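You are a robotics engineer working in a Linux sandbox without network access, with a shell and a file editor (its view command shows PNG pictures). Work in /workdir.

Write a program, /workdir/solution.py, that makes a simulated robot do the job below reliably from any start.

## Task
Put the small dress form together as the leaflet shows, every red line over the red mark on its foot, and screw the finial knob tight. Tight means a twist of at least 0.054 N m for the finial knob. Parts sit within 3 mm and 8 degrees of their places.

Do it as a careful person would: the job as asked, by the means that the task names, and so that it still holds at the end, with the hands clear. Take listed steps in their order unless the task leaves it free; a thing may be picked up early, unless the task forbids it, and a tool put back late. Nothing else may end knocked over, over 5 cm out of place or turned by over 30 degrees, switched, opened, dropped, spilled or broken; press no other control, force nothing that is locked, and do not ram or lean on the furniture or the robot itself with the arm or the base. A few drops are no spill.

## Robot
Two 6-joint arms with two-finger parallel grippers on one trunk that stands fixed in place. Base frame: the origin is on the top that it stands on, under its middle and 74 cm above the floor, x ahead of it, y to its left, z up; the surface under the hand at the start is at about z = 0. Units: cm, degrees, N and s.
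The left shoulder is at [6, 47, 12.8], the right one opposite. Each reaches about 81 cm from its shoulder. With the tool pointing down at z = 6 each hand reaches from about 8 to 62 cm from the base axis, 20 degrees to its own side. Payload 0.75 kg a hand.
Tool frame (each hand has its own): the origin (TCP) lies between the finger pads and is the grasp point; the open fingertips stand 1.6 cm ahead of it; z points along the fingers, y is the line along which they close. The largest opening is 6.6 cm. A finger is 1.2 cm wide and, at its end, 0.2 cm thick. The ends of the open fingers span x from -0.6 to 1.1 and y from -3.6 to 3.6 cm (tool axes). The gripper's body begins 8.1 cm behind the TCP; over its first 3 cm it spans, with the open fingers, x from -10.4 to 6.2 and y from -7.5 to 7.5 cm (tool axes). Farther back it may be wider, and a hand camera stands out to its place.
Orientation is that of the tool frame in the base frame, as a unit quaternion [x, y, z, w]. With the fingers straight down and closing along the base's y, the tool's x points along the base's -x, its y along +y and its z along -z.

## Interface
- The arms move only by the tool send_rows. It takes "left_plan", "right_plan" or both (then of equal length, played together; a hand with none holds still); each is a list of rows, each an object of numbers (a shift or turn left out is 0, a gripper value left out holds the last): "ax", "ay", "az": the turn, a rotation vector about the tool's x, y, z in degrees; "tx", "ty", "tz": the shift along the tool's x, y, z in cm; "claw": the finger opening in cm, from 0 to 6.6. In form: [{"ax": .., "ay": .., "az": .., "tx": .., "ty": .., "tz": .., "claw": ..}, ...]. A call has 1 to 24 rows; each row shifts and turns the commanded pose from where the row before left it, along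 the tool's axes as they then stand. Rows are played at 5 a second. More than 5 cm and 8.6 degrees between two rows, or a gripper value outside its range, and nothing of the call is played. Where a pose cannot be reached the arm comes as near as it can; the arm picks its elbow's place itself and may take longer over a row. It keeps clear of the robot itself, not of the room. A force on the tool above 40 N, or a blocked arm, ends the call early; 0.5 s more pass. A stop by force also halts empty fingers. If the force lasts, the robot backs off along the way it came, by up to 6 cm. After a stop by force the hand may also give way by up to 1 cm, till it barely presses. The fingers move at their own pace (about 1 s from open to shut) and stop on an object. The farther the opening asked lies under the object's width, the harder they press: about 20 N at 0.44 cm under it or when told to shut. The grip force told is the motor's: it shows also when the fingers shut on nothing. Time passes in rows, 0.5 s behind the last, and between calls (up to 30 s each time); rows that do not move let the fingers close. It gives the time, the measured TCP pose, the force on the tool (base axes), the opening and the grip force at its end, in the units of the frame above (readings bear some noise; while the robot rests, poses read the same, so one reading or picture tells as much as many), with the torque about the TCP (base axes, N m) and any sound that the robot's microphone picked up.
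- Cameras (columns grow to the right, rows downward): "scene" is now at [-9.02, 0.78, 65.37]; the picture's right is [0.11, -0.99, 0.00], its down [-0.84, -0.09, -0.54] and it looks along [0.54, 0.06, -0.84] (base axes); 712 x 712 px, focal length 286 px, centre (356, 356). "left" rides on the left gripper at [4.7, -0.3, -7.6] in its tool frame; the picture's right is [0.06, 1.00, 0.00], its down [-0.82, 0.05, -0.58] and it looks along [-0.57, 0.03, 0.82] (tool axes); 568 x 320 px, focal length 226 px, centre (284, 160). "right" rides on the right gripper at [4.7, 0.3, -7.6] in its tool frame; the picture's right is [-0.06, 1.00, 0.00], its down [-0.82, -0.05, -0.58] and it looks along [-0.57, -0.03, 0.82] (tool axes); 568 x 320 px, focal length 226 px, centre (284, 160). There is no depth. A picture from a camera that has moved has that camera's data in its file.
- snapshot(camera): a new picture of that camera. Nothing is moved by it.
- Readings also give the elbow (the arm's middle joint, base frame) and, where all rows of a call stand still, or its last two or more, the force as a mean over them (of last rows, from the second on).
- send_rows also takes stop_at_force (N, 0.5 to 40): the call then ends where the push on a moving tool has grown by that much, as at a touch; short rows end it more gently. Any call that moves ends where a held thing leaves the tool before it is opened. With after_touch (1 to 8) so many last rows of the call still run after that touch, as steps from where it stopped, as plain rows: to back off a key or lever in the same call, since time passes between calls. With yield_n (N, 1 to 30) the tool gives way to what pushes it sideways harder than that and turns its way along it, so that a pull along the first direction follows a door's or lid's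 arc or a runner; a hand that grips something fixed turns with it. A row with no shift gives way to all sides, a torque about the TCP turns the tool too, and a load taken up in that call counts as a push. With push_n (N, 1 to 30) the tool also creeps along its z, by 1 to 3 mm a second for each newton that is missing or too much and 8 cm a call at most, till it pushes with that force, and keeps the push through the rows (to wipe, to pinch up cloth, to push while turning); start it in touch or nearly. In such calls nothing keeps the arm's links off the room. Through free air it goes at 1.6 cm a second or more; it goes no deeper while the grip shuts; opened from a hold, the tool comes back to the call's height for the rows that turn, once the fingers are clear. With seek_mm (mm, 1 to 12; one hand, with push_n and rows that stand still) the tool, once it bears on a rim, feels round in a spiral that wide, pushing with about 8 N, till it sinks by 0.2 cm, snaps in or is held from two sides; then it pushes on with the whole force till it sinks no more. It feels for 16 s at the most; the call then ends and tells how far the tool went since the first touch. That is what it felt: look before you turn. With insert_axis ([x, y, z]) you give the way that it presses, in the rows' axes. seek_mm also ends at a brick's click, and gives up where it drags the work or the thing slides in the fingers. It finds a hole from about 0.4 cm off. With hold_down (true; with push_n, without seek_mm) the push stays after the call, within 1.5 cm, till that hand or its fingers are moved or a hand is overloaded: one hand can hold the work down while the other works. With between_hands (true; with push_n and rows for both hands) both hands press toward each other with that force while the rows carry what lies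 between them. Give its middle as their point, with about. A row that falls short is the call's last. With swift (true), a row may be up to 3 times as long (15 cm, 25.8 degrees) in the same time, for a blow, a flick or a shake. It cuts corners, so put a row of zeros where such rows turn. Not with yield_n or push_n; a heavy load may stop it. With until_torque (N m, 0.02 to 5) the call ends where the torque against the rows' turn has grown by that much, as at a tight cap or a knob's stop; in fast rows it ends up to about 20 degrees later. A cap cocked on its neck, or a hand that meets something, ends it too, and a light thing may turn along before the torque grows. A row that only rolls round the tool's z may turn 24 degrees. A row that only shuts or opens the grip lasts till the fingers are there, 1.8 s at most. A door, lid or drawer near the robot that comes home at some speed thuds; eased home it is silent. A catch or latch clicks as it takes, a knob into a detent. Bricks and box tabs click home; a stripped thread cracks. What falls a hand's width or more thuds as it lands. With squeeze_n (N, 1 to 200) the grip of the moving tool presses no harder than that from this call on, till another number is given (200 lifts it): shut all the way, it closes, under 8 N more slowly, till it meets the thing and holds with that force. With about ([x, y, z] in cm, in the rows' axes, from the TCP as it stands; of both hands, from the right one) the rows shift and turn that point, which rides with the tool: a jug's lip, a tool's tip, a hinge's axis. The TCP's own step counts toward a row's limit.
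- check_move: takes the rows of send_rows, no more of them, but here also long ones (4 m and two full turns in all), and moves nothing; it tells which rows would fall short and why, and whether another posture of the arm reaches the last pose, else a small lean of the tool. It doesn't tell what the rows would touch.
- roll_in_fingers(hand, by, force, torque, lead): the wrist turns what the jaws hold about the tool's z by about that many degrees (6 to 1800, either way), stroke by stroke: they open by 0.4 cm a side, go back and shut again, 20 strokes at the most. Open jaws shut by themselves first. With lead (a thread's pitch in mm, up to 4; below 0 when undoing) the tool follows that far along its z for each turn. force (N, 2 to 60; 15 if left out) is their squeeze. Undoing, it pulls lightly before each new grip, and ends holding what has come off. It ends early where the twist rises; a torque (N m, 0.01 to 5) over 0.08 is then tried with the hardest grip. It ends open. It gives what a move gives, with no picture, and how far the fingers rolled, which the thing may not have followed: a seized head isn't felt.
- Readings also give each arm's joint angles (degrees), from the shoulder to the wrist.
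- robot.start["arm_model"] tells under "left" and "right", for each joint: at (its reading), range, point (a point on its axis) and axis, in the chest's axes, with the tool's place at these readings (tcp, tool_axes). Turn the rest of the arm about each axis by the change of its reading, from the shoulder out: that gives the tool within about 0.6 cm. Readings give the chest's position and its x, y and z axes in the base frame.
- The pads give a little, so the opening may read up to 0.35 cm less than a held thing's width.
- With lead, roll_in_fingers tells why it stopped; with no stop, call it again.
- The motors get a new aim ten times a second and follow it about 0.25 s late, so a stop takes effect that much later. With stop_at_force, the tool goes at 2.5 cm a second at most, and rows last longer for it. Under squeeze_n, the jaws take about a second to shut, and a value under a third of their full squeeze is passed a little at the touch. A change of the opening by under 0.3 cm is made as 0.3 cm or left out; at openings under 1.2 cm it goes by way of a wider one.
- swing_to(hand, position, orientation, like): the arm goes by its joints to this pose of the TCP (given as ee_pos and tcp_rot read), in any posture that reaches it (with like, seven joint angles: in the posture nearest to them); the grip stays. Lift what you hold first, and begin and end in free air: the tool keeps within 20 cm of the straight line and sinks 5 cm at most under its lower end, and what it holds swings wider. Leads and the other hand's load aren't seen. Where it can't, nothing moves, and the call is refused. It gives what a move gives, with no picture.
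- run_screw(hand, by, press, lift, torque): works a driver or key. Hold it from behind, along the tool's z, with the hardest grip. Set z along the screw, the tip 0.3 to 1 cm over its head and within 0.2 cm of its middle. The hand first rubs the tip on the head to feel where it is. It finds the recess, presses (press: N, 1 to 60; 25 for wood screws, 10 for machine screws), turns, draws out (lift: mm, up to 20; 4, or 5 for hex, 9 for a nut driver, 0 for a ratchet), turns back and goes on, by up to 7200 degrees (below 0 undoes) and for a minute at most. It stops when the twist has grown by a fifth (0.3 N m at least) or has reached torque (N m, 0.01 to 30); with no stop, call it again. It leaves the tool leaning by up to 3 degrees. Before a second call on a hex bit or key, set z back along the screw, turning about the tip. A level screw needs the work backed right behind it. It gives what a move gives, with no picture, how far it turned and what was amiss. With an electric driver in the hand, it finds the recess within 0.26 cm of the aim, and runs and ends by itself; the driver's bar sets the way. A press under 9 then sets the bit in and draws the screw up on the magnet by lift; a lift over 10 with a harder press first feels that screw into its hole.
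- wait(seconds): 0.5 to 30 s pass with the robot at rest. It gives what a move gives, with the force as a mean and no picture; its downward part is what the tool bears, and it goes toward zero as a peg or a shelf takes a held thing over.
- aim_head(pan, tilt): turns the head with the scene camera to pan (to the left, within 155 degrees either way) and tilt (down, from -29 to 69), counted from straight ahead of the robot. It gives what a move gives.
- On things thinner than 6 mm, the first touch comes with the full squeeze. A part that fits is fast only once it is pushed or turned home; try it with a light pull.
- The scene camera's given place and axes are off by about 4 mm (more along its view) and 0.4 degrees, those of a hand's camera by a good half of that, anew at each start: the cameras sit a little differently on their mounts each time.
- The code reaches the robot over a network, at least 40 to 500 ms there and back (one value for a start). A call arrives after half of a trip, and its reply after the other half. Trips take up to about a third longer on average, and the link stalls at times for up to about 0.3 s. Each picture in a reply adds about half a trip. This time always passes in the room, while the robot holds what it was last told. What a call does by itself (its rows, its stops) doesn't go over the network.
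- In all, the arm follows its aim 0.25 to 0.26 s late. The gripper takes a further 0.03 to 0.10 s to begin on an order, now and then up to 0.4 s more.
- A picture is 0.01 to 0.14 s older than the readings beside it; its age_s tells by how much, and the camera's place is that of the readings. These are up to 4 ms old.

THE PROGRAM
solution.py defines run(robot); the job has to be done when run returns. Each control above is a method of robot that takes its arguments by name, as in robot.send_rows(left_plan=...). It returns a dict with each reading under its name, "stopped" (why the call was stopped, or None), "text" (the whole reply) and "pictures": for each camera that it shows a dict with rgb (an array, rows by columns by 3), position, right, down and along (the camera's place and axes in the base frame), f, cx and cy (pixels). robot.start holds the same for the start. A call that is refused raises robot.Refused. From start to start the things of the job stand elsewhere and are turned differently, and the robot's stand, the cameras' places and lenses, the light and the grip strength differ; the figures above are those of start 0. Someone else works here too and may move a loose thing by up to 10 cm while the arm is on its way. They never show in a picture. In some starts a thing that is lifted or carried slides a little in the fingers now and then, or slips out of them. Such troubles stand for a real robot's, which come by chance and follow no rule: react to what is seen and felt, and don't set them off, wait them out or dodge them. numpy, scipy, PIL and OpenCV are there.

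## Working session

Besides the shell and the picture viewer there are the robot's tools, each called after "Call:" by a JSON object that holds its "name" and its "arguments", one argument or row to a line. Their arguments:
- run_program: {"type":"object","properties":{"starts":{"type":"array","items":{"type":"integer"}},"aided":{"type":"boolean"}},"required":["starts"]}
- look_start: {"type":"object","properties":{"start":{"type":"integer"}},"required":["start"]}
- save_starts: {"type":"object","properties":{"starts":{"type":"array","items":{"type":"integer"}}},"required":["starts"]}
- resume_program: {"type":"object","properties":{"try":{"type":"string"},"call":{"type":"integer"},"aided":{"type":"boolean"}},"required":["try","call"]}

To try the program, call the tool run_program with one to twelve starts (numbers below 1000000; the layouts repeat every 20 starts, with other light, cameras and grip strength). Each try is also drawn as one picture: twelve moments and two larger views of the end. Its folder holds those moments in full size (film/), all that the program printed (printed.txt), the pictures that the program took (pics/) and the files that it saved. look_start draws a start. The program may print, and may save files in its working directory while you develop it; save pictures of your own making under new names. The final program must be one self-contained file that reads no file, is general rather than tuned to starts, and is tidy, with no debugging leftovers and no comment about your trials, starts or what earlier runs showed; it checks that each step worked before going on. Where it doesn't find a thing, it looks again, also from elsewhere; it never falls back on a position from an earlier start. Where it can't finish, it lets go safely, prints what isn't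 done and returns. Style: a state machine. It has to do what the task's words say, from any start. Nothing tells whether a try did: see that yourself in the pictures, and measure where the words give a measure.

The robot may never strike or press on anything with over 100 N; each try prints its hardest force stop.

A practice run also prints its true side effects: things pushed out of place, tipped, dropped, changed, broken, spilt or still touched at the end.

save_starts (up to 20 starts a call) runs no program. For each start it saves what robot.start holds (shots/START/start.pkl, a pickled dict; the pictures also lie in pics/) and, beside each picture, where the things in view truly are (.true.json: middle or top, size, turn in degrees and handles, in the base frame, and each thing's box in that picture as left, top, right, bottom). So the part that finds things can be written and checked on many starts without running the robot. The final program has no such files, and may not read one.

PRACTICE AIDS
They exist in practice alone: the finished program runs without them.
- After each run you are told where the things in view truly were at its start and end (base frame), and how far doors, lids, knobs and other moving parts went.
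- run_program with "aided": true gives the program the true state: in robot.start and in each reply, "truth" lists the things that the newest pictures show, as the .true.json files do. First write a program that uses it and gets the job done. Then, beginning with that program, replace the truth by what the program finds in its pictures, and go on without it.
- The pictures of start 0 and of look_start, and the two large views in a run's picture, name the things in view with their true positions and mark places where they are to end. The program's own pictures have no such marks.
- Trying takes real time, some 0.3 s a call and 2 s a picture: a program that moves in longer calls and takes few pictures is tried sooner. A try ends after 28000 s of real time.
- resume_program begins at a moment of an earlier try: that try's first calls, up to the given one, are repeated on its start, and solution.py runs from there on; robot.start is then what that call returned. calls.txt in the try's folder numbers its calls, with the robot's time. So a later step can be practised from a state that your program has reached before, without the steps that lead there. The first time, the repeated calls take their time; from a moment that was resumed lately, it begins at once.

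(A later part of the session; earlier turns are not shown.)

```bash
cd /workdir; sed -n 1,400p src/m_job.py
```

```text
# ----------------------------------------------------------------------------
# The job
# ----------------------------------------------------------------------------

ON_BOARD = spread((0.3, 0.3, 0.02), (0.2, 0.2, 4))
SEATED = spread((0.03, 0.03, 0.02), (0.2, 0.2, 2.5))
SLID = spread((0.15, 0.03, 0.15), (1.0, 4.0, 2.0))
PEG_PLAY = 3.9  # degrees by which a part can turn on its peg, either way
TWIST = 0.13  # N m beyond free running: 0.054 is asked, and the reading includes the wrist's friction
THREAD_LEAD = 0.1
STROKE = 160  # the wrist turns the knob from minus this angle to plus it
LIGHT_SQUEEZE = 8  # N; the fingers then slip round the knob before its thread is strained
MOST_SETBACKS = 8  # on the way to any one part's place
MOST_SEARCHES = 8
MOST_STROKES = 12
HEAD_AIMS = ((0, 55), (12, 48), (-12, 62))
SWEEP_SPOTS = [(x, y, 1) for x in (-12, -32, 12, 32) for y in (16, -10)]  # in the board's frame


class State(Enum):
    WAKE, SURVEY, SWEEP, EXAMINE, CHECK_FORM, CHOOSE, REACH, GRASP, HAND_OVER, SLIDE, SET_DOWN, READ_SOCKET, \
        ALIGN, INSERT, RELEASE, SCREW, TIGHTEN, INSPECT, STRAIGHTEN, RECOVER, LEAVE, DONE = range(22)


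class Job:
    """Each state is a method that gives the next state. Trouble in any of them leads to RECOVER."""

    def __init__(self, robot):
        self.rig = Rig(robot)
        self.belief = self.rig.belief
        self.builder = self.site = self.move = None
        self.awake = self.straight = False
        self.setbacks = self.searches = self.sweeps = self.tries = self.strokes = self.straightenings = 0
        self.free_twists = []

    def run(self):
        state = State.WAKE
        while state is not State.DONE:
            state = self.step(state)
        self.report()

    def step(self, state):
        try:
            return getattr(self, state.name.lower())()
        except Trouble as trouble:
            print(f"{state.name}: {trouble}")
            return State.RECOVER

    def report(self):
        undone = [name for name in ORDER if name not in self.rig.built]
        if undone:
            print("Not done: these parts are not fitted or not tight:", ", ".join(undone))
        elif not self.straight:
            print("Not done: the red lines were not seen to stand over the foot's mark.")
        else:
            print("Done: the form is put together and its knob is tight.")

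    # Getting about

    def go(self, arm, goal, speed=3.5):
        """Goes over the loose parts, and down only once they are seen where they were."""
        rig = self.rig
        if norm((tool_at(arm.side, goal) - tool_at(arm.side, arm.joints))[:2, 3]) > 5:
            over = rig.raised(arm, goal)
            for stop in (rig.raised(arm, arm.joints), over):
                if abs(stop - arm.joints).max() > 0.5:
                    arm.travel(stop, speed)
            if over is goal:
                return
            self.watch(arm)
        arm.travel(goal, speed)

    def watch(self, arm):
        rig, known = self.rig, set(self.rig.found)
        unseen = rig.check_places(rig.look("scene"), rig.loose) - set(rig.built)
        if any(norm((self.belief.place(name) - arm.tool)[:2, 3]) < 20 for name in unseen):
            rig.check_places(rig.look(arm.side), unseen)
        if known - rig.found:
            raise Trouble(f"the {min(known - rig.found)} is not where it was")

    def park(self, *arms):
        for arm in arms:
            if abs(arm.joints - PARKED[arm.side]).max() > 3:
                self.go(arm, PARKED[arm.side])
            if not arm.held and arm.opening < FULL_OPENING - 0.3:
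                arm.claw(FULL_OPENING)

    def look_toward(self, target, cost=None):
        """A picture of target by the nearer free hand, which keeps over the loose parts."""
        rig = self.rig
        slopes = (40, 50, 60) if target[2] < 9 else (30, 20, 40, 10)
        for arm in sorted(rig.arms.values(), key=lambda arm: norm(SHOULDERS[arm.side] - target)):
            parked = PARKED[rig.other(arm).side]
            viewpoint = None if arm.held else rig.viewpoint(arm, target, slopes, (23, 26, 29, 20), cost, parked,
                                                            rig.safe_height() - 0.5)
            if viewpoint is not None:
                self.park(rig.other(arm))
                self.go(arm, viewpoint)
                return rig.look(arm.side)
        return None

    def looks_round(self, name, count):
        """Pictures of a part from different sides; a section is seen on its broad side first."""
        place, used = self.belief.place(name), []

        def cost(azimuth):
            aside = abs(wrap(azimuth - bearing(place[:3, 1]), 180)) * (name in SECTIONS)
            return aside / 25 + sum(3 * (abs(wrap(azimuth - other)) < 55) for other in used)

        for _ in range(count):
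            view = self.look_toward(carry(place, KIT[name].middle), cost)
            if view is None:
                return
            used.append(bearing(self.belief.place(view.camera)[:3, 2]))
            yield view

    def beside_joint(self, name, tool):
        """Where the other hand can watch a part go on the form, with the builder's tool at this pose."""
        rig, part = self.rig, KIT[name]
        joint = carry(seat_of(rig, name), UP * (part.sink + part.mouth))
        closing, past_finger = bearing(tool[:3, 1]), 40 * (part.pinches[0].sides == ROUND)
        viewpoint = rig.viewpoint(rig.other(self.builder), joint, (14, 24, 34), (16, 19, 22), lambda azimuth:
                                  abs(abs(wrap(azimuth - closing, 180)) - past_finger) / 40,
                                  self.builder.joints_to(tool))
        if viewpoint is None:
            raise Trouble("the other hand finds no view of the form")
        return viewpoint

    def stand_over_form(self):
        """Brings the builder's empty hand over the knob, and the other hand to watch it."""
        arm = self.builder
        top = carry(self.belief.place("knob"), UP * (KIT["knob"].shape.height + 2 + FINGERTIP[2]))
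        if norm(arm.tool[:3, 3] - top) > 7:
            tool = shift(*top) @ pointing(bearing(top - SHOULDERS[arm.side]), 0)
            viewpoint = self.beside_joint("knob", tool @ shift(z=4))
            self.park(self.rig.other(arm))
            self.go(arm, arm.joints_to(tool))
            self.go(self.rig.other(arm), viewpoint)

    # Handling

    def holding(self, target):
        """The tool's pose at which the held part is at target."""
        return target @ inverse(self.belief.values[self.move.name])

    def astray(self, name):
        """A part's step from its seat, in its carrier's frame."""
        part = KIT[name]
        return offset(self.belief.place(name, part.carrier), shift(z=part.seat))

    def seated(self, name):
        astray = self.astray(name)
        return abs(astray[:3]).max() < 0.15 and abs(astray[3:5]).max() < 2 and abs(astray[5]) < 3 * PEG_PLAY

    def jostled(self, degrees=1):
        """Allows for the form's having shifted within its play."""
        self.belief.loosen("foot", spread((0.03, 0.03, 0), (0, 0, 0.5)))
        for name in self.rig.built[1:]:
            self.belief.loosen(name, spread((0.015, 0.015, 0), (0, 0, degrees)))

    def follow(self, view):
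        """Measures the moved part, which may have slid down in the fingers; tells whether it was seen."""
        rig, belief, arm, name = self.rig, self.belief, self.move.arm, self.move.name
        fit = rig.match(view, name)
        share = fit.share(*SURFACE_KINDS) if fit else 1
        if arm.held and share < 0.65:
            expected, covariance = belief.expect(name, view.camera)
            down = -belief.place(view.camera)[2, :3]
            axes = axes_of(belief.place(arm.side, view.camera))
            for slide in (0.3, 0.7, 1.1):
                other = view.fit(KIT[name].shape, shift(*slide * down) @ expected, covariance + axes @ SLID @ axes.T)
                if other and other.share(*SURFACE_KINDS) > max(share, 0.35) + 0.1:
                    fit, share = other, other.share(*SURFACE_KINDS) - 0.1
                    belief.loosen(name, 9 * SLID)
        if fit is None or fit.share() < 0.4:
            return False
        rig.take_in(view, name, fit)
        return True

    def measure_joint(self, view):
        """Measures the moved part and the top of the form; tells whether both were seen."""
        seen = [self.rig.measure(view, name, 0.4) for name in self.rig.built[:-3:-1]]
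        return self.follow(view) and any(seen)

    def look_at_joint(self, arm):
        return self.measure_joint(self.rig.look(arm.side))

    def fitted(self, name):
        if name != "knob":
            self.belief.insist(name, KIT[name].carrier, shift(z=KIT[name].seat), SEATED)
        self.rig.built.append(name)
        self.setbacks = 0

    def approach(self, move):
        """Brings the open fingers before a part and measures it."""
        rig, arm, name = self.rig, move.arm, move.name
        arm.claw(move.pinch.width + FINGER_ROOM)
        self.go(arm, arm.joints_to(self.belief.place(name) @ move.grip @ shift(z=-BACK_OFF)))
        self.belief.loosen(name, spread((0.1, 0.1, 0), (0, 0, 1)))
        if not rig.measure(rig.look(arm.side), name):
            rig.forget(name)
            raise Trouble(f"the {name} is not where it was")

    def shut_on(self, move):
        rig, belief, arm, name = self.rig, self.belief, move.arm, move.name
        near = belief.place(name) @ move.grip @ shift(z=-1.4)
        arm.straight(near)
        arm.settle(near, (0.15, 0.3, 1.5))
        if not rig.measure(rig.look(arm.side), name, 0.4):
            rig.forget(name)
            raise Trouble(f"the {name} is not between the fingers")
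        tool = belief.place(name) @ move.grip
        arm.straight(tool)
        arm.settle(tool, (0.1, 0.1, 1.0), tries=4)
        arm.claw(0)
        if abs(arm.opening - move.pinch.width) > 0.4:
            rig.forget(name)
            raise Trouble(f"the fingers did not shut on the {name}")
        belief.attach(name, arm.side)
        arm.held, self.tries = name, 0
        belief.loosen(name, spread((0.03, 0.15, 0.03), (1, 0.5, 2)))
        held = belief.values[name]
        centred = shift(y=-carry(held, UP * move.pinch.height)[1]) @ held
        belief.insist(name, arm.side, centred, spread((9, 0.04, 9), 90))

    def in_hand(self, slid=SLID):
        """Measures the carried part anew; tells whether it is seen between the fingers."""
        arm = self.move.arm
        self.belief.loosen(arm.held, slid)
        return self.follow(self.rig.look(arm.side))

    def let_go(self, parent, place, doubt):
        arm, name = self.move.arm, self.move.name
        arm.claw(self.move.pinch.width + FINGER_ROOM)
        arm.held = None
        self.belief.reset(name, place, doubt, parent)
        arm.straight(arm.tool @ shift(z=-BACK_OFF))

    # States: finding the things

    def wake(self):
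        rig = self.rig
        for arm in rig.arms.values():
            measured = rig.measure_fingers(arm.side)
            arm.drive(arm.paced(np.linspace(arm.joints, PARKED[arm.side], 30), 3.5))
            if not measured:
                rig.measure_fingers(arm.side)
        board_seen = False
        for pan, tilt in HEAD_AIMS:
            rig.call("aim_head", pan=pan, tilt=tilt)
            view = rig.look("scene")
            board_seen = rig.find_board(view)
            if board_seen and rig.find_leaflet(view):
                break
        if not board_seen:
            raise Trouble("the work board is not seen")
        for arm in rig.arms.values():
            for inward in (0, 12, 24):
                if arm.side not in rig.aligned:
                    if inward:
                        arm.travel(PARKED[arm.side] + (inward * np.sign(PARKED[arm.side][0]), 0, 0, 0, 10, 0))
                    rig.look(arm.side)
        if len(rig.aligned) < 2:
            raise Trouble("a hand's camera does not make out the board's grid")
        self.awake = True
        return State.SURVEY

    def survey(self):
        """Looks for the missing parts with the head, the arms out of the way."""
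        rig = self.rig
        self.searches += 1
        if self.searches > MOST_SEARCHES:
            print("SURVEY: not found:", ", ".join(rig.missing))
            return State.LEAVE
        self.park(*rig.arms.values())
        view = rig.look("scene")
        rig.check_places(view, rig.loose)
        if rig.missing and (self.searches % 3 == 0 or not rig.sight(view)):
            return State.SWEEP
        return State.CHOOSE

    def sweep(self):
        """Looks for the missing parts with the hands, over one piece of the table after another."""
        for _ in SWEEP_SPOTS:
            self.sweeps += 1
            view = self.look_toward(carry(self.belief.place("board"), SWEEP_SPOTS[self.sweeps % len(SWEEP_SPOTS)]))
            if view and self.rig.sight(view):
                return State.CHOOSE
        self.searches += 2
        return State.CHECK_FORM

    def examine(self):
        """Looks closely at a part that was seen from afar: which it is, how it lies, where its front is."""
        rig, belief = self.rig, self.belief
        name = max(rig.rough, key=lambda name: belief.place(name)[1, 3])
        best = 0.5
        for count, view in enumerate(self.looks_round(name, 3)):
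            middle = carry(belief.place(name, "board"), KIT[name].middle)
            matches = Search(rig, view, rig.found - {name}).close_up({name, *rig.rough, *rig.missing}, middle)
            if not matches:
                break
            match = matches[0]
            lead = match.rating - max((other.rating for other in matches if match.differs(other)), default=0)
            clearness = match.fit.share(*SURFACE_KINDS) + min(lead, 0.3) - 0.1
            if clearness > best:
                best = clearness
                if match.name != name:
                    if match.name in rig.rough:
                        rig.note(name, belief.values[match.name], spread(1, 9))
                    else:
                        rig.forget(name)
                name = match.name
                rig.note(name, match.start, match.doubt)
                rig.take_in(view, name, match.fit)
                if lead > (0.2 if name in SECTIONS else 0.1) and best > 0.65 and (count or not oddness(match.start)):
                    break
        if best == 0.5:
            rig.blanks.append(carry(belief.place(name, "board"), KIT[name].middle))
            rig.forget(name)
        rig.rough.discard(name)
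        return State.CHOOSE

    def check_form(self):
        """After a mishap, finds out how much of the form stands. A lost part may have fallen on its peg."""
        rig, belief = self.rig, self.belief
        self.park(*rig.arms.values())
        if "foot" not in rig.found or not rig.built:
            return State.SURVEY
        belief.loosen("foot", spread((0.2, 0.2, 0), (0, 0, 2)))
        self.jostled(2)
        for name in set(ORDER[len(rig.built):][:1]) & set(rig.missing) - set(rig.stacked):
            part = KIT[name]
            belief.reset(name, shift(z=part.seat + part.sink / 2), spread((0.1, 0.1, part.sink / 2), 3), part.carrier)
        for name in reversed(rig.stacked):
            seen = [rig.measure(view, name, 0.4 if name in rig.found else 0.55) for view in self.looks_round(name, 2)]
            if any(seen):
                rig.found.update(rig.stacked[:rig.stacked.index(name) + 1])
                break
            if seen:
                rig.forget(name)
                del rig.built[ORDER.index(name):]
        return State.SURVEY

    # States: moving the parts

    def choose(self):
        rig = self.rig
        held = self.move and self.move.arm.held
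        due = ORDER[len(rig.built):][:1]
        if rig.rough and not held:
            return State.EXAMINE
        if rig.missing:
            return State.SURVEY
        self.searches = 0
        if held:
            self.tries += 1
            self.park(rig.other(self.move.arm))
            if self.move.fits and held in due and self.tries < 6:
                return State.READ_SOCKET if held == "neck" else State.ALIGN
            if self.move.pinch.way == FROM_BELOW and self.tries < 3:
                return State.HAND_OVER
            self.move = plan_set_down(rig, self.move, self.site)
            return State.SET_DOWN
        if not due:
            return State.INSPECT
        if due == ["knob"] and "knob" in rig.stacked:
            self.stand_over_form()
            return State.SCREW
        if due[0] in rig.stacked and self.seated(due[0]):
            self.fitted(due[0])
            return State.CHOOSE
        if not rig.stacked:
            return self.choose_for_foot()
        self.move = plan_move(rig, due[0], self.builder, self.site)
        return State.REACH

    def choose_for_foot(self):
        """Clears the site and the way to it, and draws the foot there, before the column goes on."""
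        rig = self.rig
        rig.built.clear()
        if self.site is None:
            self.builder, self.site = choose_site(rig)
        crowding = [name for name in ORDER[1:] if crowds(rig, name, self.site[None, :3, 3])[0]]
        away = offset(self.belief.place("foot"), self.site)
        if crowding:
            self.move = plan_move(rig, crowding[0], self.builder, self.site, clear_only=True)
        elif norm(away[:3]) > 1.2 or norm(away[3:]) > 20:
            self.move = plan_slide(rig, self.builder, self.site)
        else:
            rig.built.append("foot")
            self.move = plan_move(rig, "column", self.builder, self.site)
        return State.REACH

    def reach(self):
        self.park(self.rig.other(self.move.arm))
        self.approach(self.move)
        return State.GRASP

    def grasp(self):
        move = self.move
```

```bash
cd /workdir; sed -n 400,749p src/m_job.py
```

```text
        move = self.move
        arm, name = move.arm, move.name
        self.shut_on(move)
        if name == "foot":
            return State.SLIDE
        arm.straight(shift(z=3) @ arm.tool)
        if move.fits:
            self.relabel(inverse(seat_of(self.rig, name)) @ move.target)
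        if not self.in_hand(SLID / 4):
            raise Trouble(f"the {name} has not come up with the hand")
        if move.pinch.way == FROM_BELOW:
            return State.HAND_OVER
        if not move.fits:
            return State.SET_DOWN
        return State.READ_SOCKET if name == "neck" else State.ALIGN

    def hand_over(self):
        """Turns over a part that lay upside down: the other hand takes it by its top."""
        giver, room = self.move.arm, self.move.pinch.width + FINGER_ROOM
        meeting, taking = plan_hand_over(self.rig, self.move, self.site)
        self.go(giver, meeting, 2.5)
        self.in_hand()
        self.approach(taking)
        self.shut_on(taking)
        self.move, giver.held = taking, None
        giver.claw(room)
        giver.straight(giver.tool @ shift(z=-BACK_OFF - 1))
        self.park(giver)
        if not self.in_hand():
            raise Trouble(f"the {taking.name} has not gone over to the other hand")
        self.move = plan_set_down(self.rig, taking, self.site)
        return State.SET_DOWN

    def relabel(self, variant):
        """Turns the held part's frame so that it goes on its seat as it would have as that variant."""
        self.belief.values[self.move.name] = self.belief.values[self.move.name] @ turn(2, -yaw_of(variant))

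    def set_down(self):
        arm, target = self.move.arm, self.move.target
        self.go(arm, arm.joints_to(self.holding(shift(z=2) @ target)), 2.5)
        if not self.in_hand() and not self.in_hand(9 * SLID) and not self.tries:
            raise Trouble(f"the {arm.held} has slid in the fingers")
        near = self.holding(shift(z=0.6) @ target)
        arm.straight(near)
        arm.settle(near, (0.3, 0.12, 1.5))
        arm.straight(self.holding(shift(z=-0.05) @ target), learn=False)
        return self.leave_on_board()

    def slide(self):
        arm = self.move.arm
        goal = self.holding(shift(z=0.15) @ self.move.target)
        arm.straight(goal, 0.8, learn=False)
        arm.straight(shift(*-arm.miss(goal)[:2]) @ goal, 0.8, learn=False)
        arm.drive([arm.joints], learn=False)
        return self.leave_on_board()

    def leave_on_board(self):
        rig, arm, name, target = self.rig, self.move.arm, self.move.name, self.move.target
        board = self.belief.place("board")
        place = self.belief.place(name)
        place[2, 3] = target[2, 3]
        if tilt_of(target) < 45:
            place = levelled(place)
            place[2, 3] = board[2, 3] + BOARD_SIZE[2]
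        self.let_go("board", inverse(board) @ place, ON_BOARD)
        if 1 < tilt_of(target) < 45:
            rig.rough.add(name)
        elif not rig.measure(rig.look(arm.side), name):
            rig.forget(name)
            raise Trouble(f"the {name} has not stayed where it was put")
        return State.CHOOSE

    def read_socket(self):
        """Shows the neck's underside to the other hand's camera, for the turn of its socket."""
        rig, belief, arm = self.rig, self.belief, self.move.arm
        eye = rig.other(arm)
        for x, y, z, tilt in itertools.product((26, 34), (0, 8), (24, 30), (55, 45)):
            spot = np.array([x, y * np.sign(SHOULDERS[arm.side][1]), z])
            facing = bearing(SHOULDERS[eye.side] - spot)
            joints = arm.joints_to(shift(*spot) @ pointing(facing, tilt) @ shift(*-FINGERTIP))
            if joint_margin(joints) < 2 or rig.clearance(arm, joints) < TRAVEL_MARGIN:
                continue
            viewpoint = rig.viewpoint(eye, spot, (0, 8, 16), (15, 17), lambda azimuth:
                                      abs(wrap(azimuth - facing - 180)) / 20, joints)
            if viewpoint is not None:
                break
        else:
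            raise Trouble("the neck cannot be shown to the other hand")
        self.go(arm, joints, 2.5)
        self.go(eye, viewpoint)
        self.in_hand()
        view = rig.look(eye.side)
        held, shape = belief.values["neck"], KIT["neck"].shape
        expected, covariance = belief.expect("neck", view.camera)
        covariance += np.pad(36 * np.outer(expected[:3, 2], expected[:3, 2]), (3, 0))
        fits = [view.fit(shape, expected @ turn(2, angle), covariance) for angle in range(0, 90, 10)]
        fit = max(fits, key=lambda fit: fit.share(CREASE) if fit else 0)
        if fit is None or fit.share(CREASE) < 0.5:
            raise Trouble("the neck's socket cannot be made out")
        belief.values["neck"] = held @ turn(2, yaw_of(inverse(expected) @ fit.pose))
        belief.loosen("neck", spread(0, (0, 0, 10)))
        rig.take_in(view, "neck", fit)
        seat = seat_of(rig, "neck")
        sight = unit((seat[:3, 3] - SHOULDERS[eye.side]) * (1, 1, 0))

        def cost(variant):
            tool = self.holding(seat @ variant)
            return 4 / max(joint_margin(arm.joints_to(tool)), 0.1) - abs(tool[:3, 1] @ sight)

        self.relabel(min((turn(2, 90 * k) for k in range(4)), key=cost))
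        self.park(eye)
        return State.ALIGN

    def hover(self, gap):
        name = self.move.name
        return self.holding(seat_of(self.rig, name) @ shift(z=KIT[name].sink + gap))

    def backwards(self, view, name):
        """Whether a section's red line is on the other side than it was taken to be."""
        expected, covariance = self.belief.expect(name, view.camera)
        fits = [view.fit(KIT[name].shape, expected @ turn(2, angle), covariance + spread(0.1, 1)) for angle in (0, 180)]
        front, back = (fit.red_mark if fit else 0 for fit in fits)
        return back > front + 0.12

    def align(self):
        rig, belief, arm, name = self.rig, self.belief, self.move.arm, self.move.name
        part, eye = KIT[name], rig.other(arm)
        viewpoint = self.beside_joint(name, self.hover(0.5))
        self.go(arm, arm.joints_to(self.hover(HOVER + part.mouth)), 2.5)
        self.go(eye, viewpoint)
        self.in_hand()
        view = rig.look(eye.side)
        if name in SECTIONS and self.backwards(view, name):
            self.relabel(turn(2, 180))
            self.move.fits = False
            raise Trouble(f"the {name} is held back to front")
        if not self.measure_joint(view):
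            raise Trouble(f"the {name} and the form are not seen as expected")
        arm.straight(self.hover(0.5))
        mouth = carry(belief.values[name], UP * part.mouth)
        for _ in range(6):
            arm.settle(self.hover(0.35), (0.07, 0.2, 0.9), mouth, tries=4)
            self.look_at_joint(arm)
            self.look_at_joint(eye)
            mouth = carry(belief.values[name], UP * part.mouth)
            miss = arm.miss(self.hover(0.35), mouth)
            if norm(miss[:2]) < 0.09 and abs(miss[2]) < 0.3 and norm(miss[3:]) < 1.3:
                break
        return State.INSERT

    def insert(self):
        arm, name = self.move.arm, self.move.name
        part, eye = KIT[name], self.rig.other(arm)
        mouth = carry(self.belief.values[name], UP * part.mouth)
        for depth in (0.35, 0.7, part.sink - 0.05):
            arm.straight(self.hover(-depth), 0.4, learn=False)
            if arm.miss(self.hover(-depth), mouth)[2] > 0.25:
                break
        self.belief.loosen(name, SLID)
        self.jostled()
        self.look_at_joint(eye)
        if self.astray(name)[2] > part.sink - (0.2 if name == "knob" else 0.5):
            arm.straight(self.hover(0.6), learn=False)
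            self.tries += 1
            if self.tries > 2:
                raise Trouble(f"the {name} does not go on")
            return State.ALIGN
        return State.SCREW if name == "knob" else State.RELEASE

    def release(self):
        rig, arm, name = self.rig, self.move.arm, self.move.name
        part = KIT[name]
        self.let_go(part.carrier, shift(z=part.seat), SEATED + spread((0, 0, 0.3), 1))
        self.jostled()
        self.look_at_joint(arm)
        if not self.look_at_joint(rig.other(arm)) or not self.seated(name):
            raise Trouble(f"the {name} is not seated")
        self.fitted(name)
        return State.CHOOSE

    # States: the knob and the red lines

    def take_round(self, name, height, angle, squeeze):
        """Takes a part of the form from above, with the wrist's axis on the form's."""
        arm, eye = self.builder, self.rig.other(self.builder)
        arm.roll(angle, 23)
        self.look_at_joint(eye)
        self.look_at_joint(arm)
        tips = UP * FINGERTIP[2]
        tool = shift(*carry(self.belief.place(name), UP * height)) @ pointing(bearing(arm.tool[:3, 1]) - 90, 0)
        tool = tool @ shift(*-tips)
        if norm(arm.miss(tool, tips)[:3]) > 1:
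            arm.straight(tool)
        arm.settle(tool, (0.1, 0.15, 1.2), tips, tries=4)
        arm.claw(0, squeeze)

    def take_knob(self, angle, squeeze):
        arm, pinch = self.builder, KIT["knob"].pinches[0]
        self.take_round("knob", pinch.height - pinch.depth + 0.05, angle, squeeze)
        if abs(arm.opening - pinch.width) > 0.25:
            raise Trouble("the fingers did not shut on the knob")

    def free_knob(self):
        arm = self.builder
        arm.claw(KIT["knob"].pinches[0].width + FINGER_ROOM)
        self.belief.loosen("knob", spread((0.01, 0.01, 0.03), (0.3, 0.3, 0)))
        self.jostled(2)

    def extra_twist(self):
        """By how much the wrist's twist at rest is over that of the running knob."""
        arm = self.builder
        return np.mean([arm.roll(arm.command[5], 1) for _ in range(4)]) - np.mean(self.free_twists or [0.03])

    def screw(self):
        """One stroke of running the knob down its stud."""
        arm, belief = self.builder, self.belief
        self.strokes += 1
        if self.strokes > MOST_STROKES:
            self.strokes -= 2
            raise Trouble("the knob does not get tight")
        if arm.held:
            self.strokes = 0
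            belief.reset("knob", shift(z=belief.place("knob", "neck")[2, 3]), spread((0.03, 0.03, 0.08), 1), "neck")
            arm.held = None
            arm.roll(min(arm.joints[5] + 60, STROKE), 10)
        else:
            self.take_knob(-STROKE, LIGHT_SQUEEZE)
            while arm.command[5] < STROKE - 1:
                near = self.astray("knob")[2] < 0.2
                step = min(40 if near else 107, STROKE - arm.command[5])
                twist = arm.roll(arm.command[5] + step, 8 if near else 18)
                belief.values["knob"] = shift(z=-THREAD_LEAD * step / 360) @ belief.values["knob"]
                snug = 0.04 if near else 0.1
                if twist > np.mean(self.free_twists or [0.03]) + snug and self.extra_twist() > snug:
                    return State.TIGHTEN
                self.free_twists.append(twist)
        self.free_knob()
        return State.SCREW

    def tighten(self):
        arm = self.builder
        for squeeze in (18, 24, 30):
            self.free_knob()
            self.take_knob(min(arm.command[5], STROKE - 48), squeeze)
            for _ in range(12):
                twist = arm.roll(arm.command[5] + 4, 1)
                if twist > TWIST and self.extra_twist() > TWIST:
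                    self.free_knob()
                    if self.astray("knob")[2] > 0.3:
                        raise Trouble("the knob sticks above its seat")
                    self.fitted("knob")
                    return State.INSPECT
        return State.SCREW

    def twisted(self, name):
        """By how many degrees a part of the form is turned from the foot's mark."""
        return wrap(yaw_of(self.belief.place(name, "foot")), 360 / KIT[name].symmetry)

    def look_over(self, arm):
        """Measures the form from the foot up; gives the parts that were seen."""
        view = self.rig.look(arm.side)
        return {name for name in self.rig.built if self.rig.measure(view, name, 0.4)}

    def inspect(self):
        rig, eye = self.rig, self.rig.other(self.builder)
        front = bearing(self.belief.place("foot")[:3, 1])
        viewpoint = rig.viewpoint(eye, carry(self.belief.place("waist"), UP), (24, 34, 14), (23, 26, 20),
                                  lambda azimuth: abs(wrap(azimuth - front, 180)) / 40)
        if viewpoint is None:
            raise Trouble("the other hand finds no view of the form")
        self.go(eye, viewpoint)
        self.jostled(2)
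        if not self.look_over(eye) >= set(SECTIONS):
            raise Trouble("the form is not seen as expected")
        worst = max(abs(self.twisted(name)) for name in ("hem cage", *SECTIONS))
        self.straight = worst < 7.5
        if worst > PEG_PLAY + 1 and self.straightenings < 3:
            return State.STRAIGHTEN
        return State.LEAVE

    def straighten(self):
        """Turns the shoulders to and fro, so that each section below is drawn over the foot's mark."""
        arm, eye, belief = self.builder, self.rig.other(self.builder), self.belief
        self.straightenings += 1
        self.straight = False
        self.stand_over_form()
        arm.claw(FULL_OPENING)
        across = bearing(arm.tool[:3, 1]) - bearing(belief.place("shoulder")[:3, 1])
        self.take_round("shoulder", 0.6, 15 + wrap(arm.joints[5] + across - 15, 180), 12)
        if abs(arm.opening - 4.8) > 0.4:
            raise Trouble("the fingers did not shut on the shoulders")
        for k, name in enumerate(SECTIONS[1:], 2):
            for _ in range(3):
                wanted = -self.twisted(name)
                if abs(wanted) < 1.5:
                    break
                steps = {upper: np.sign(wanted) * PEG_PLAY - self.astray(upper)[5] for upper in SECTIONS[k:]}
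                steps[name] = wanted
                arm.roll(arm.command[5] - sum(steps.values()), 3)
                for upper, step in steps.items():
                    belief.values[upper] = belief.values[upper] @ turn(2, step)
                self.jostled(3)
                self.look_over(eye)
        arm.claw(FULL_OPENING)
        arm.straight(shift(z=5.5) @ arm.tool)
        return State.INSPECT

    # States: mishaps and the end

    def withdraw(self, arm):
        """Takes a hand back from where it works. It keeps only what it carries."""
        if arm.held and (arm.held == "foot" or arm.opening < self.move.pinch.width - 0.45):
            name, arm.held = arm.held, None
            self.rig.forget(name)
        if not arm.held and arm.opening < FULL_OPENING - 0.3:
            arm.claw(max(arm.opening, 2) + FINGER_ROOM)
        if self.rig.clearance(arm, arm.joints) < TRAVEL_MARGIN:
            tool = shift(z=3) @ arm.tool if arm.held else arm.tool @ shift(z=-BACK_OFF)
            if joint_margin(arm.joints_to(tool)) > -6:
                arm.straight(tool, learn=False)

    def recover(self):
        self.setbacks += 1
        if self.setbacks > MOST_SETBACKS:
            return State.LEAVE if self.setbacks <= MOST_SETBACKS + 3 else State.DONE
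        if not self.awake:
            return State.WAKE
        self.rig.call("wait", seconds=1)
        for arm in sorted(self.rig.arms.values(), key=lambda arm: bool(arm.held)):
            self.withdraw(arm)
            if arm.held and not self.in_hand(9 * SLID):
                self.move.fits = False
        return State.CHECK_FORM

    def leave(self):
        """Puts down what is still carried, and takes both hands clear."""
        self.setbacks = max(self.setbacks, MOST_SETBACKS)
        if self.awake:
            for arm in self.rig.arms.values():
                self.withdraw(arm)
                if arm.held:
                    self.tries += 1
                    self.move = plan_set_down(self.rig, self.move, self.site)
                    self.set_down()
            self.park(*self.rig.arms.values())
        return State.DONE


def run(robot):
    Job(robot).run()
```

```bash
cd /workdir; cat src/h_rig.py
```

```text
# ----------------------------------------------------------------------------
# The robot in its room: readings, looks, free space
# ----------------------------------------------------------------------------

TRAVEL_MARGIN = 1.5
PARKED = {"left": np.array([-15.0, 0, 88, 0, 80, 0]), "right": np.array([15.0, 0, 88, 0, 80, 0])}


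class Rig:
    def __init__(self, robot):
        self.robot, self.belief = robot, Belief()
        self.arms = {side: Arm(self, side) for side in SIDES}
        self.found = set()  # the parts whose places are known
        self.rough = set()  # those of them that have only been seen from afar
        self.blanks = []  # the spots at which a close look has shown no part
        self.built = []  # the parts that are in their places
        self.aligned = set()  # the arms whose cameras have seen the grid
        self.rng = np.random.default_rng(0)
        self.read(robot.start)
        pictures = robot.start["pictures"]
        self.gains = {name: colour_gains(picture["rgb"]) for name, picture in pictures.items()}
        for side in SIDES:
            mount = inverse(tool_reading(robot.start, side)) @ View(pictures[side], self.gains[side]).told
            self.belief.reset(side + " camera", mount, spread(0.25, 0.25), side)

    @property
    def missing(self):
        return [name for name in ORDER if name not in self.found]

    @property
    def loose(self):
        return {name for name in self.found if self.belief.parents[name] == "board"}

    @property
    def stacked(self):
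        """The parts that were last seen on the form, from the bottom up."""
        return [name for name in ORDER if self.belief.parents.get(name) in KIT]

    def note(self, name, place, doubt):
        """Takes a part to lie at about this place in the board's frame."""
        self.belief.reset(name, place, doubt, "board")
        self.found.add(name)
        self.rough.add(name)

    def forget(self, name):
        """Takes a part to be lost, unless a hand holds it."""
        if all(arm.held != name for arm in self.arms.values()):
            self.found.discard(name)
            self.rough.discard(name)

    def other(self, arm):
        return self.arms[SIDES[arm.side == SIDES[0]]]

    def read(self, reply):
        for side, arm in self.arms.items():
            self.belief.read_joints(side, joints_for(side, tool_reading(reply, side)))
            arm.opening = reply[side + "_width"]

    def call(self, control, **arguments):
        try:
            reply = getattr(self.robot, control)(**arguments)
        except self.robot.Refused as refusal:
            raise Trouble(f"{control} was refused: {refusal}") from refusal
        if "left_ee_pos" in reply:
            self.read(reply)
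        return reply

    # Looking

    def snapshot(self, camera):
        view = View(self.call("snapshot", camera=camera)["pictures"][camera], self.gains[camera])
        view.camera = camera + " camera"
        return view

    def cover_hands(self, view):
        height, width = view.covered.shape
        for side, arm in self.arms.items():
            tool = self.belief.place(side, view.camera)
            for sign in (1, -1):
                corners = finger_corners(arm.opening, sign)
                if view.camera == side + " camera":
                    spots = view.project(carry(tool, corners))
                    root = spots[3] + (spots[4] - spots[3]) * (height - spots[3, 1]) / (spots[4, 1] - spots[3, 1])
                    edge = width * (sign > 0)
                    view.cover(np.r_[spots[1:4], [root, (edge, height), (edge, 0.39 * height)]], 2)
                    continue
                knuckle = itertools.product((-2.7, 2.9), sign * (arm.opening / 2 + np.array([0.6, 3.0])), (-5.5, -9))
                points = carry(tool, np.r_[corners, corners[3:] + (0, sign * 0.2, 0), list(knuckle)])
                behind = norm(points[2:4].mean(0)) > norm(carry(tool, FINGERTIP)) + 0.5
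                if (points[:, 2] > 1).all() and not behind:
                    view.cover(view.project(points), 1)

    def backdrop(self, view):
        """The pixels taken up by the leaflet and the robot."""
        mask = np.zeros_like(view.covered)
        face = np.array([(1.02 * x, 0, z) for x, z in LEAFLET_CORNERS]) - 0.5 * UP
        stand = [(x, 20, 0) for x in LEAFLET_CORNERS[:2, 0]]
        corners = np.r_[carry(turn(0, -LEAFLET_LEAN), face), stand]
        points = np.concatenate([np.linspace(a, b, 12) for a, b in itertools.combinations(corners, 2)])
        points = carry(self.belief.place("leaflet", view.camera), points)
        if (points[:, 2] > 2).any():
            cv2.fillConvexPoly(mask, cv2.convexHull(view.project(points[points[:, 2] > 2]).astype(np.int32)), 1)
        balls = [(0, 0, z, 7) for z in (0, 5, 10)]
        for side, arm in self.arms.items():
            balls += [(*SHOULDERS[side][:2], z, radius) for z, radius in ((0, 12.5), (6, 9), (12, 8))]
            if view.camera != side + " camera":
                middles, radii = arm.balls(arm.joints)
                balls += list(np.c_[middles, radii + 1.2])
        balls = np.array(balls)
        middles = carry(inverse(self.belief.place(view.camera)), balls[:, :3])
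        for middle, radius in zip(middles, balls[:, 3]):
            if middle[2] > radius + 1:
                rim = middle + ring(radius, 0)[::6] @ np.linalg.svd(middle[None])[2][::-1]
                cv2.fillConvexPoly(mask, cv2.convexHull(view.project(rim).astype(np.int32)), 1)
        return mask > 0

    def look(self, camera):
        """A picture; a hand camera's pose is set right by the board's grid."""
        view = self.snapshot(camera)
        if camera in SIDES:
            self.cover_hands(view)
            if self.read_grid(view):
                self.aligned.add(camera)
        return view

    def read_grid(self, view, least=0.3):
        """Fits the grid; the board's blue outline tells which of its squares is which."""
        expected, covariance = self.belief.expect("board", view.camera)
        fit = view.fit(BOARD, expected, covariance, self.bodies(view))
        if fit is None or fit.support.sum() < 30 or fit.share() < least:
            return False
        rows, columns = 8 * np.argwhere(view.covered[::8, ::8] == 0).T
        blue = blueness(view.tone[rows, columns]) > BLUE

        def unlikeliness(place):
            inside = beyond_board(view.ground(inverse(place), np.c_[columns, rows], BOARD_SIZE[2])) < 0
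            step = offset(place, expected)
            return 0.3 * (inside != blue).sum() + 0.5 * step @ np.linalg.solve(covariance, step)

        squares = itertools.product((0, -GRID, GRID), repeat=2)
        place = min((fit.pose @ shift(x, y) for x, y in squares), key=unlikeliness)
        if norm(offset(place, fit.pose)) > 1:
            fit = view.fit(BOARD, place, covariance / 25, self.bodies(view))
        if fit:
            self.belief.absorb("board", view.camera, fit, spread(0.01, 0.03))
        return fit is not None

    def find_board(self, view):
        blue = cv2.morphologyEx((blueness(view.tone) > BLUE).astype(np.uint8), cv2.MORPH_OPEN, np.ones((3, 3)))
        outlines = cv2.findContours(blue, cv2.RETR_EXTERNAL, cv2.CHAIN_APPROX_NONE)[0]
        if not outlines:
            return False
        outline = view.ground(view.told, max(outlines, key=cv2.contourArea)[:, 0], BOARD_SIZE[2])
        middle, size, angle = cv2.minAreaRect(outline[:, :2].astype(np.float32))
        if abs(np.sort(size)[::-1] - BOARD_SIZE[:2]).max() > 4:
            return False
        yaw = wrap(angle + 90 * (size[0] > size[1]), 180) - 90
        self.belief.reset(view.camera, view.told, spread(0.45, 0.4))
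        self.belief.reset("board", shift(*middle) @ turn(2, yaw), spread((0.7, 0.7, 0.01), (0.05, 0.05, 1)))
        return self.read_grid(view, 0.18)

    def find_leaflet(self, view):
        """Looks for it behind the board. If it isn't made out, it is taken to stand right at the edge."""
        board, back = self.belief.place("board"), inverse(self.belief.place(view.camera))
        edge = board @ shift(y=BOARD_SIZE[1] / 2)
        doubt = axes_of(back) @ spread((1, 1.2, 0.3), (0.5, 0.5, 3)) @ axes_of(back).T
        fits = [view.fit(LEAFLET, back @ edge @ shift(x, y), doubt) for x in range(-15, 16, 3) for y in (1, 3.5, 6, 8.5)]
        fit = max(filter(None, fits), key=lambda fit: fit.share(DARK_LINE, CREASE), default=None)
        seen = fit is not None and fit.share(DARK_LINE, CREASE) > 0.3
        place = levelled(inverse(back) @ fit.pose) if seen else edge
        place[2, 3] = 0
        self.belief.reset("leaflet", place, spread(0.5, 0.5))
        return seen

    def bodies(self, view, but=None):
        return [(KIT[name].shape, self.belief.place(name, view.camera))
                for name in ORDER if name in self.found and name != but]

    def match(self, view, name):
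        return view.fit(KIT[name].shape, *self.belief.expect(name, view.camera), self.bodies(view, name))

    def measure(self, view, name, least=0.5):
        """Updates a part's pose from a picture; tells whether it was seen where expected."""
        fit = self.match(view, name)
        if fit is None or fit.share() < least:
            return False
        self.take_in(view, name, fit)
        return True

    def take_in(self, view, name, fit):
        floor = spread(0.015, 0.2)
        sight = carry(fit.pose, KIT[name].middle)
        floor[:3, :3] += 0.012 ** 2 * np.outer(sight, sight)
        self.belief.absorb(name, view.camera, fit, floor)

    def check_places(self, view, names):
        """Forgets those of these parts that the picture shows to be gone; gives those it can't tell of."""
        search = Search(self, view, self.found - self.loose)
        verdicts = {name: search.standing(name, self.belief.place(name, "board")) for name in names}
        for name in names:
            if verdicts[name] is False:
                self.forget(name)
        return {name for name in names if verdicts[name] is None}

    def sight(self, view):
        """Notes the missing parts that the picture shows; tells whether there are any."""
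        sightings = Search(self, view, self.found).sightings(self.missing, self.blanks)
        for sighting in sightings:
            self.note(sighting.name, sighting.place, lying_doubt(sighting.name, sighting.place))
        return bool(sightings)

    def measure_fingers(self, side):
        view = self.snapshot(side)
        shape = fingers_shape(self.arms[side].opening)
        fit = view.fit(shape, *self.belief.expect(side, view.camera))
        if fit is None or fit.share() < 0.6:
            return False
        self.belief.absorb(side, view.camera, fit, spread(0.03, 0.5))
        return True

    # Free space

    def room_distance(self, points):
        """How far points are from the table, board, leaflet, camera mast and walls."""
        on_board = carry(inverse(self.belief.place("board")), points)
        beyond = abs(on_board - UP * BOARD_SIZE / 2) - BOARD_SIZE / 2
        board = norm(np.maximum(beyond, 0)) + np.minimum(beyond[..., 2], 0)
        x, y, z = np.moveaxis(carry(inverse(self.belief.place("leaflet")), points), -1, 0)
        leaflet = np.maximum.reduce([abs(x) - 21, z - 27, 0.45 * z - 0.89 * y])
        mast = norm(points[..., :2]) - np.where(points[..., 2] < 12, 6.5, 4)
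        walls = np.minimum(62 - abs(points[..., 1]), points[..., 0] + 12)
        return np.minimum.reduce([points[..., 2], board, leaflet, mast, walls])

    def distance(self, points, ignore=()):
        """How far points are from the room and from the parts that no hand holds."""
        gaps = self.room_distance(points)
        for name in {*self.loose, *self.stacked} - set(ignore):
            local = carry(inverse(self.belief.place(name)), points)
            near = norm(local) < 16
            gaps[near] = np.minimum(gaps[near], KIT[name].shape.distance(local[near]))
        return gaps

    def clearance(self, arm, joints, opening=None, ignore=(), other_joints=None):
        """The least gap between the arm at each of these joint angles and all else."""
        middles, radii = arm.balls(joints, opening)
        gaps, other = self.distance(middles, ignore), self.other(arm)
        for shoulder in SHOULDERS.values():
            base = np.maximum(norm(middles[..., 10:, :2] - shoulder[:2]) - 10, middles[..., 10:, 2] - 17)
            gaps[..., 10:] = np.minimum(gaps[..., 10:], base)
        theirs, their_radii = other.balls(other.joints if other_joints is None else other_joints,
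                                          other.opening if other.held in ignore else None)
        apart = cdist(middles.reshape(-1, 3), theirs) - their_radii - 1
        return (np.minimum(gaps, apart.min(1).reshape(gaps.shape)) - radii).min(-1)

    def safe_height(self):
        """Above this no loose part can be met, wherever it has been put."""
        return 7.8 if "column" in self.built else 10.0

    def raised(self, arm, joints):
        """Joint angles at the safe height over these, or the same where there is no need or room."""
        rise = self.safe_height() - arm.lowest(joints)
        if rise < 0.5:
            return joints
        tool = arm.frames(joints)[-1]
        inward = unit((SHOULDERS[arm.side] - tool[:3, 3]) * (1, 1, 0))
        for back in (0, 2, 4, 7, 10):
            higher = arm.joints_to(shift(*(rise * UP + back * inward)) @ tool)
            if joint_margin(higher) > -2 and abs(higher - joints).max() < 45 and self.clearance(arm, higher) > 0.7:
                return higher
        return joints

    def route(self, arm, goal):
        """Joint angles to stop at on a free way from the arm's place to goal."""
        ends = np.array([arm.joints, goal])
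        end_tools = arm.frames(ends)[-1]
        end_gaps = self.clearance(arm, ends)
        if end_gaps[1] < -0.5:
            raise Trouble(f"something stands where the {arm.side} arm is to go")
        floor = min(self.safe_height(), *arm.lowest(ends)) - 1

        def free(joints):
            away = cdist(arm.frames(joints)[-1][:, :3, 3], end_tools[:, :3, 3])
            needed = np.minimum((end_gaps - 0.15 + 0.2 * away).min(1), TRAVEL_MARGIN)
            return (self.clearance(arm, joints) > needed) & (arm.lowest(joints) > floor)

        def passable(a, b):
            return free(np.linspace(a, b, 3 + int(abs(b - a).max() / 1.5))).all()

        if passable(*ends):
            return ends
        count = 300
        tools = arm.frames(ends[0] + np.clip(self.rng.uniform(-0.4, 1.4, (count, 1)), 0, 1) * (goal - ends[0]))[-1]
        tools[:, :3, 3] += self.rng.normal((0, 0, 1), 1, (count, 3)) * self.rng.uniform(2, 12, (count, 1))
        stops = arm.joints_to(tools)
        stops = stops[joint_margin(stops) > 0]
        stops = np.r_[ends, stops[free(stops)][:80]]
        lengths = cdist(stops, stops) + 8
        lengths[0, 1] = 0
        passed = set()
        for _ in range(250):
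            before = dijkstra(lengths, indices=0, return_predecessors=True)[1]
            if before[1] < 0:
                break
            way = [1]
            while way[0]:
                way.insert(0, before[way[0]])
            for leg in zip(way, way[1:]):
                if leg not in passed and not passable(*stops[list(leg)]):
                    lengths[leg] = lengths[leg[::-1]] = 0
                    break
                passed.add(leg)
            else:
                return stops[way]
        raise Trouble(f"no free way for the {arm.side} arm")

    def viewpoint(self, arm, target, slopes, distances, cost=None, other_joints=None, floor=0):
        """Joint angles from which the arm's camera has a free view of target, or None.

        slopes are the degrees by which it may look down; cost rates the azimuths it looks along.
        """
        mount = self.belief.values[arm.side + " camera"]
        options = np.array(list(itertools.product(np.arange(0, 360, 15.0), slopes, distances)))
        tools = []
        for azimuth, slope, distance in options:
            sight = (turn(2, azimuth) @ turn(1, slope))[:3, 0]
            tool = pointing(azimuth, 62 - slope)
            tools.append(shift(*(target - distance * sight - carry(tool, mount[:3, 3]))) @ tool)
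        tools = np.array(tools)
        joints = arm.joints_to(tools)
        costs = abs(joints - arm.joints).max(1) / 100 + abs(joints[:, 3]) / 200
        costs += abs(options[:, 1] - slopes[0]) / 20 + abs(options[:, 2] - distances[0]) / 6
        if cost:
            costs += cost(options[:, 0])
        other = self.other(arm)
        middles, radii = other.balls(other.joints if other_joints is None else other_joints)
        middles, radii = middles[radii > 1.6], radii[radii > 1.6]
        costs[(joint_margin(joints) < 2) | (arm.lowest(joints) < floor)] = np.inf
        for k in np.argsort(costs)[:np.isfinite(costs).sum()]:
            sight = between(carry(tools[k], mount[:3, 3]), target, 12)
            if (cdist(sight, middles) < radii + 0.5).any() or self.distance(sight[norm(sight - target) > 6]).min() < 0.7:
                continue
            if self.clearance(arm, joints[k], FULL_OPENING, other_joints=other_joints) > TRAVEL_MARGIN:
                return joints[k]
        return None
```

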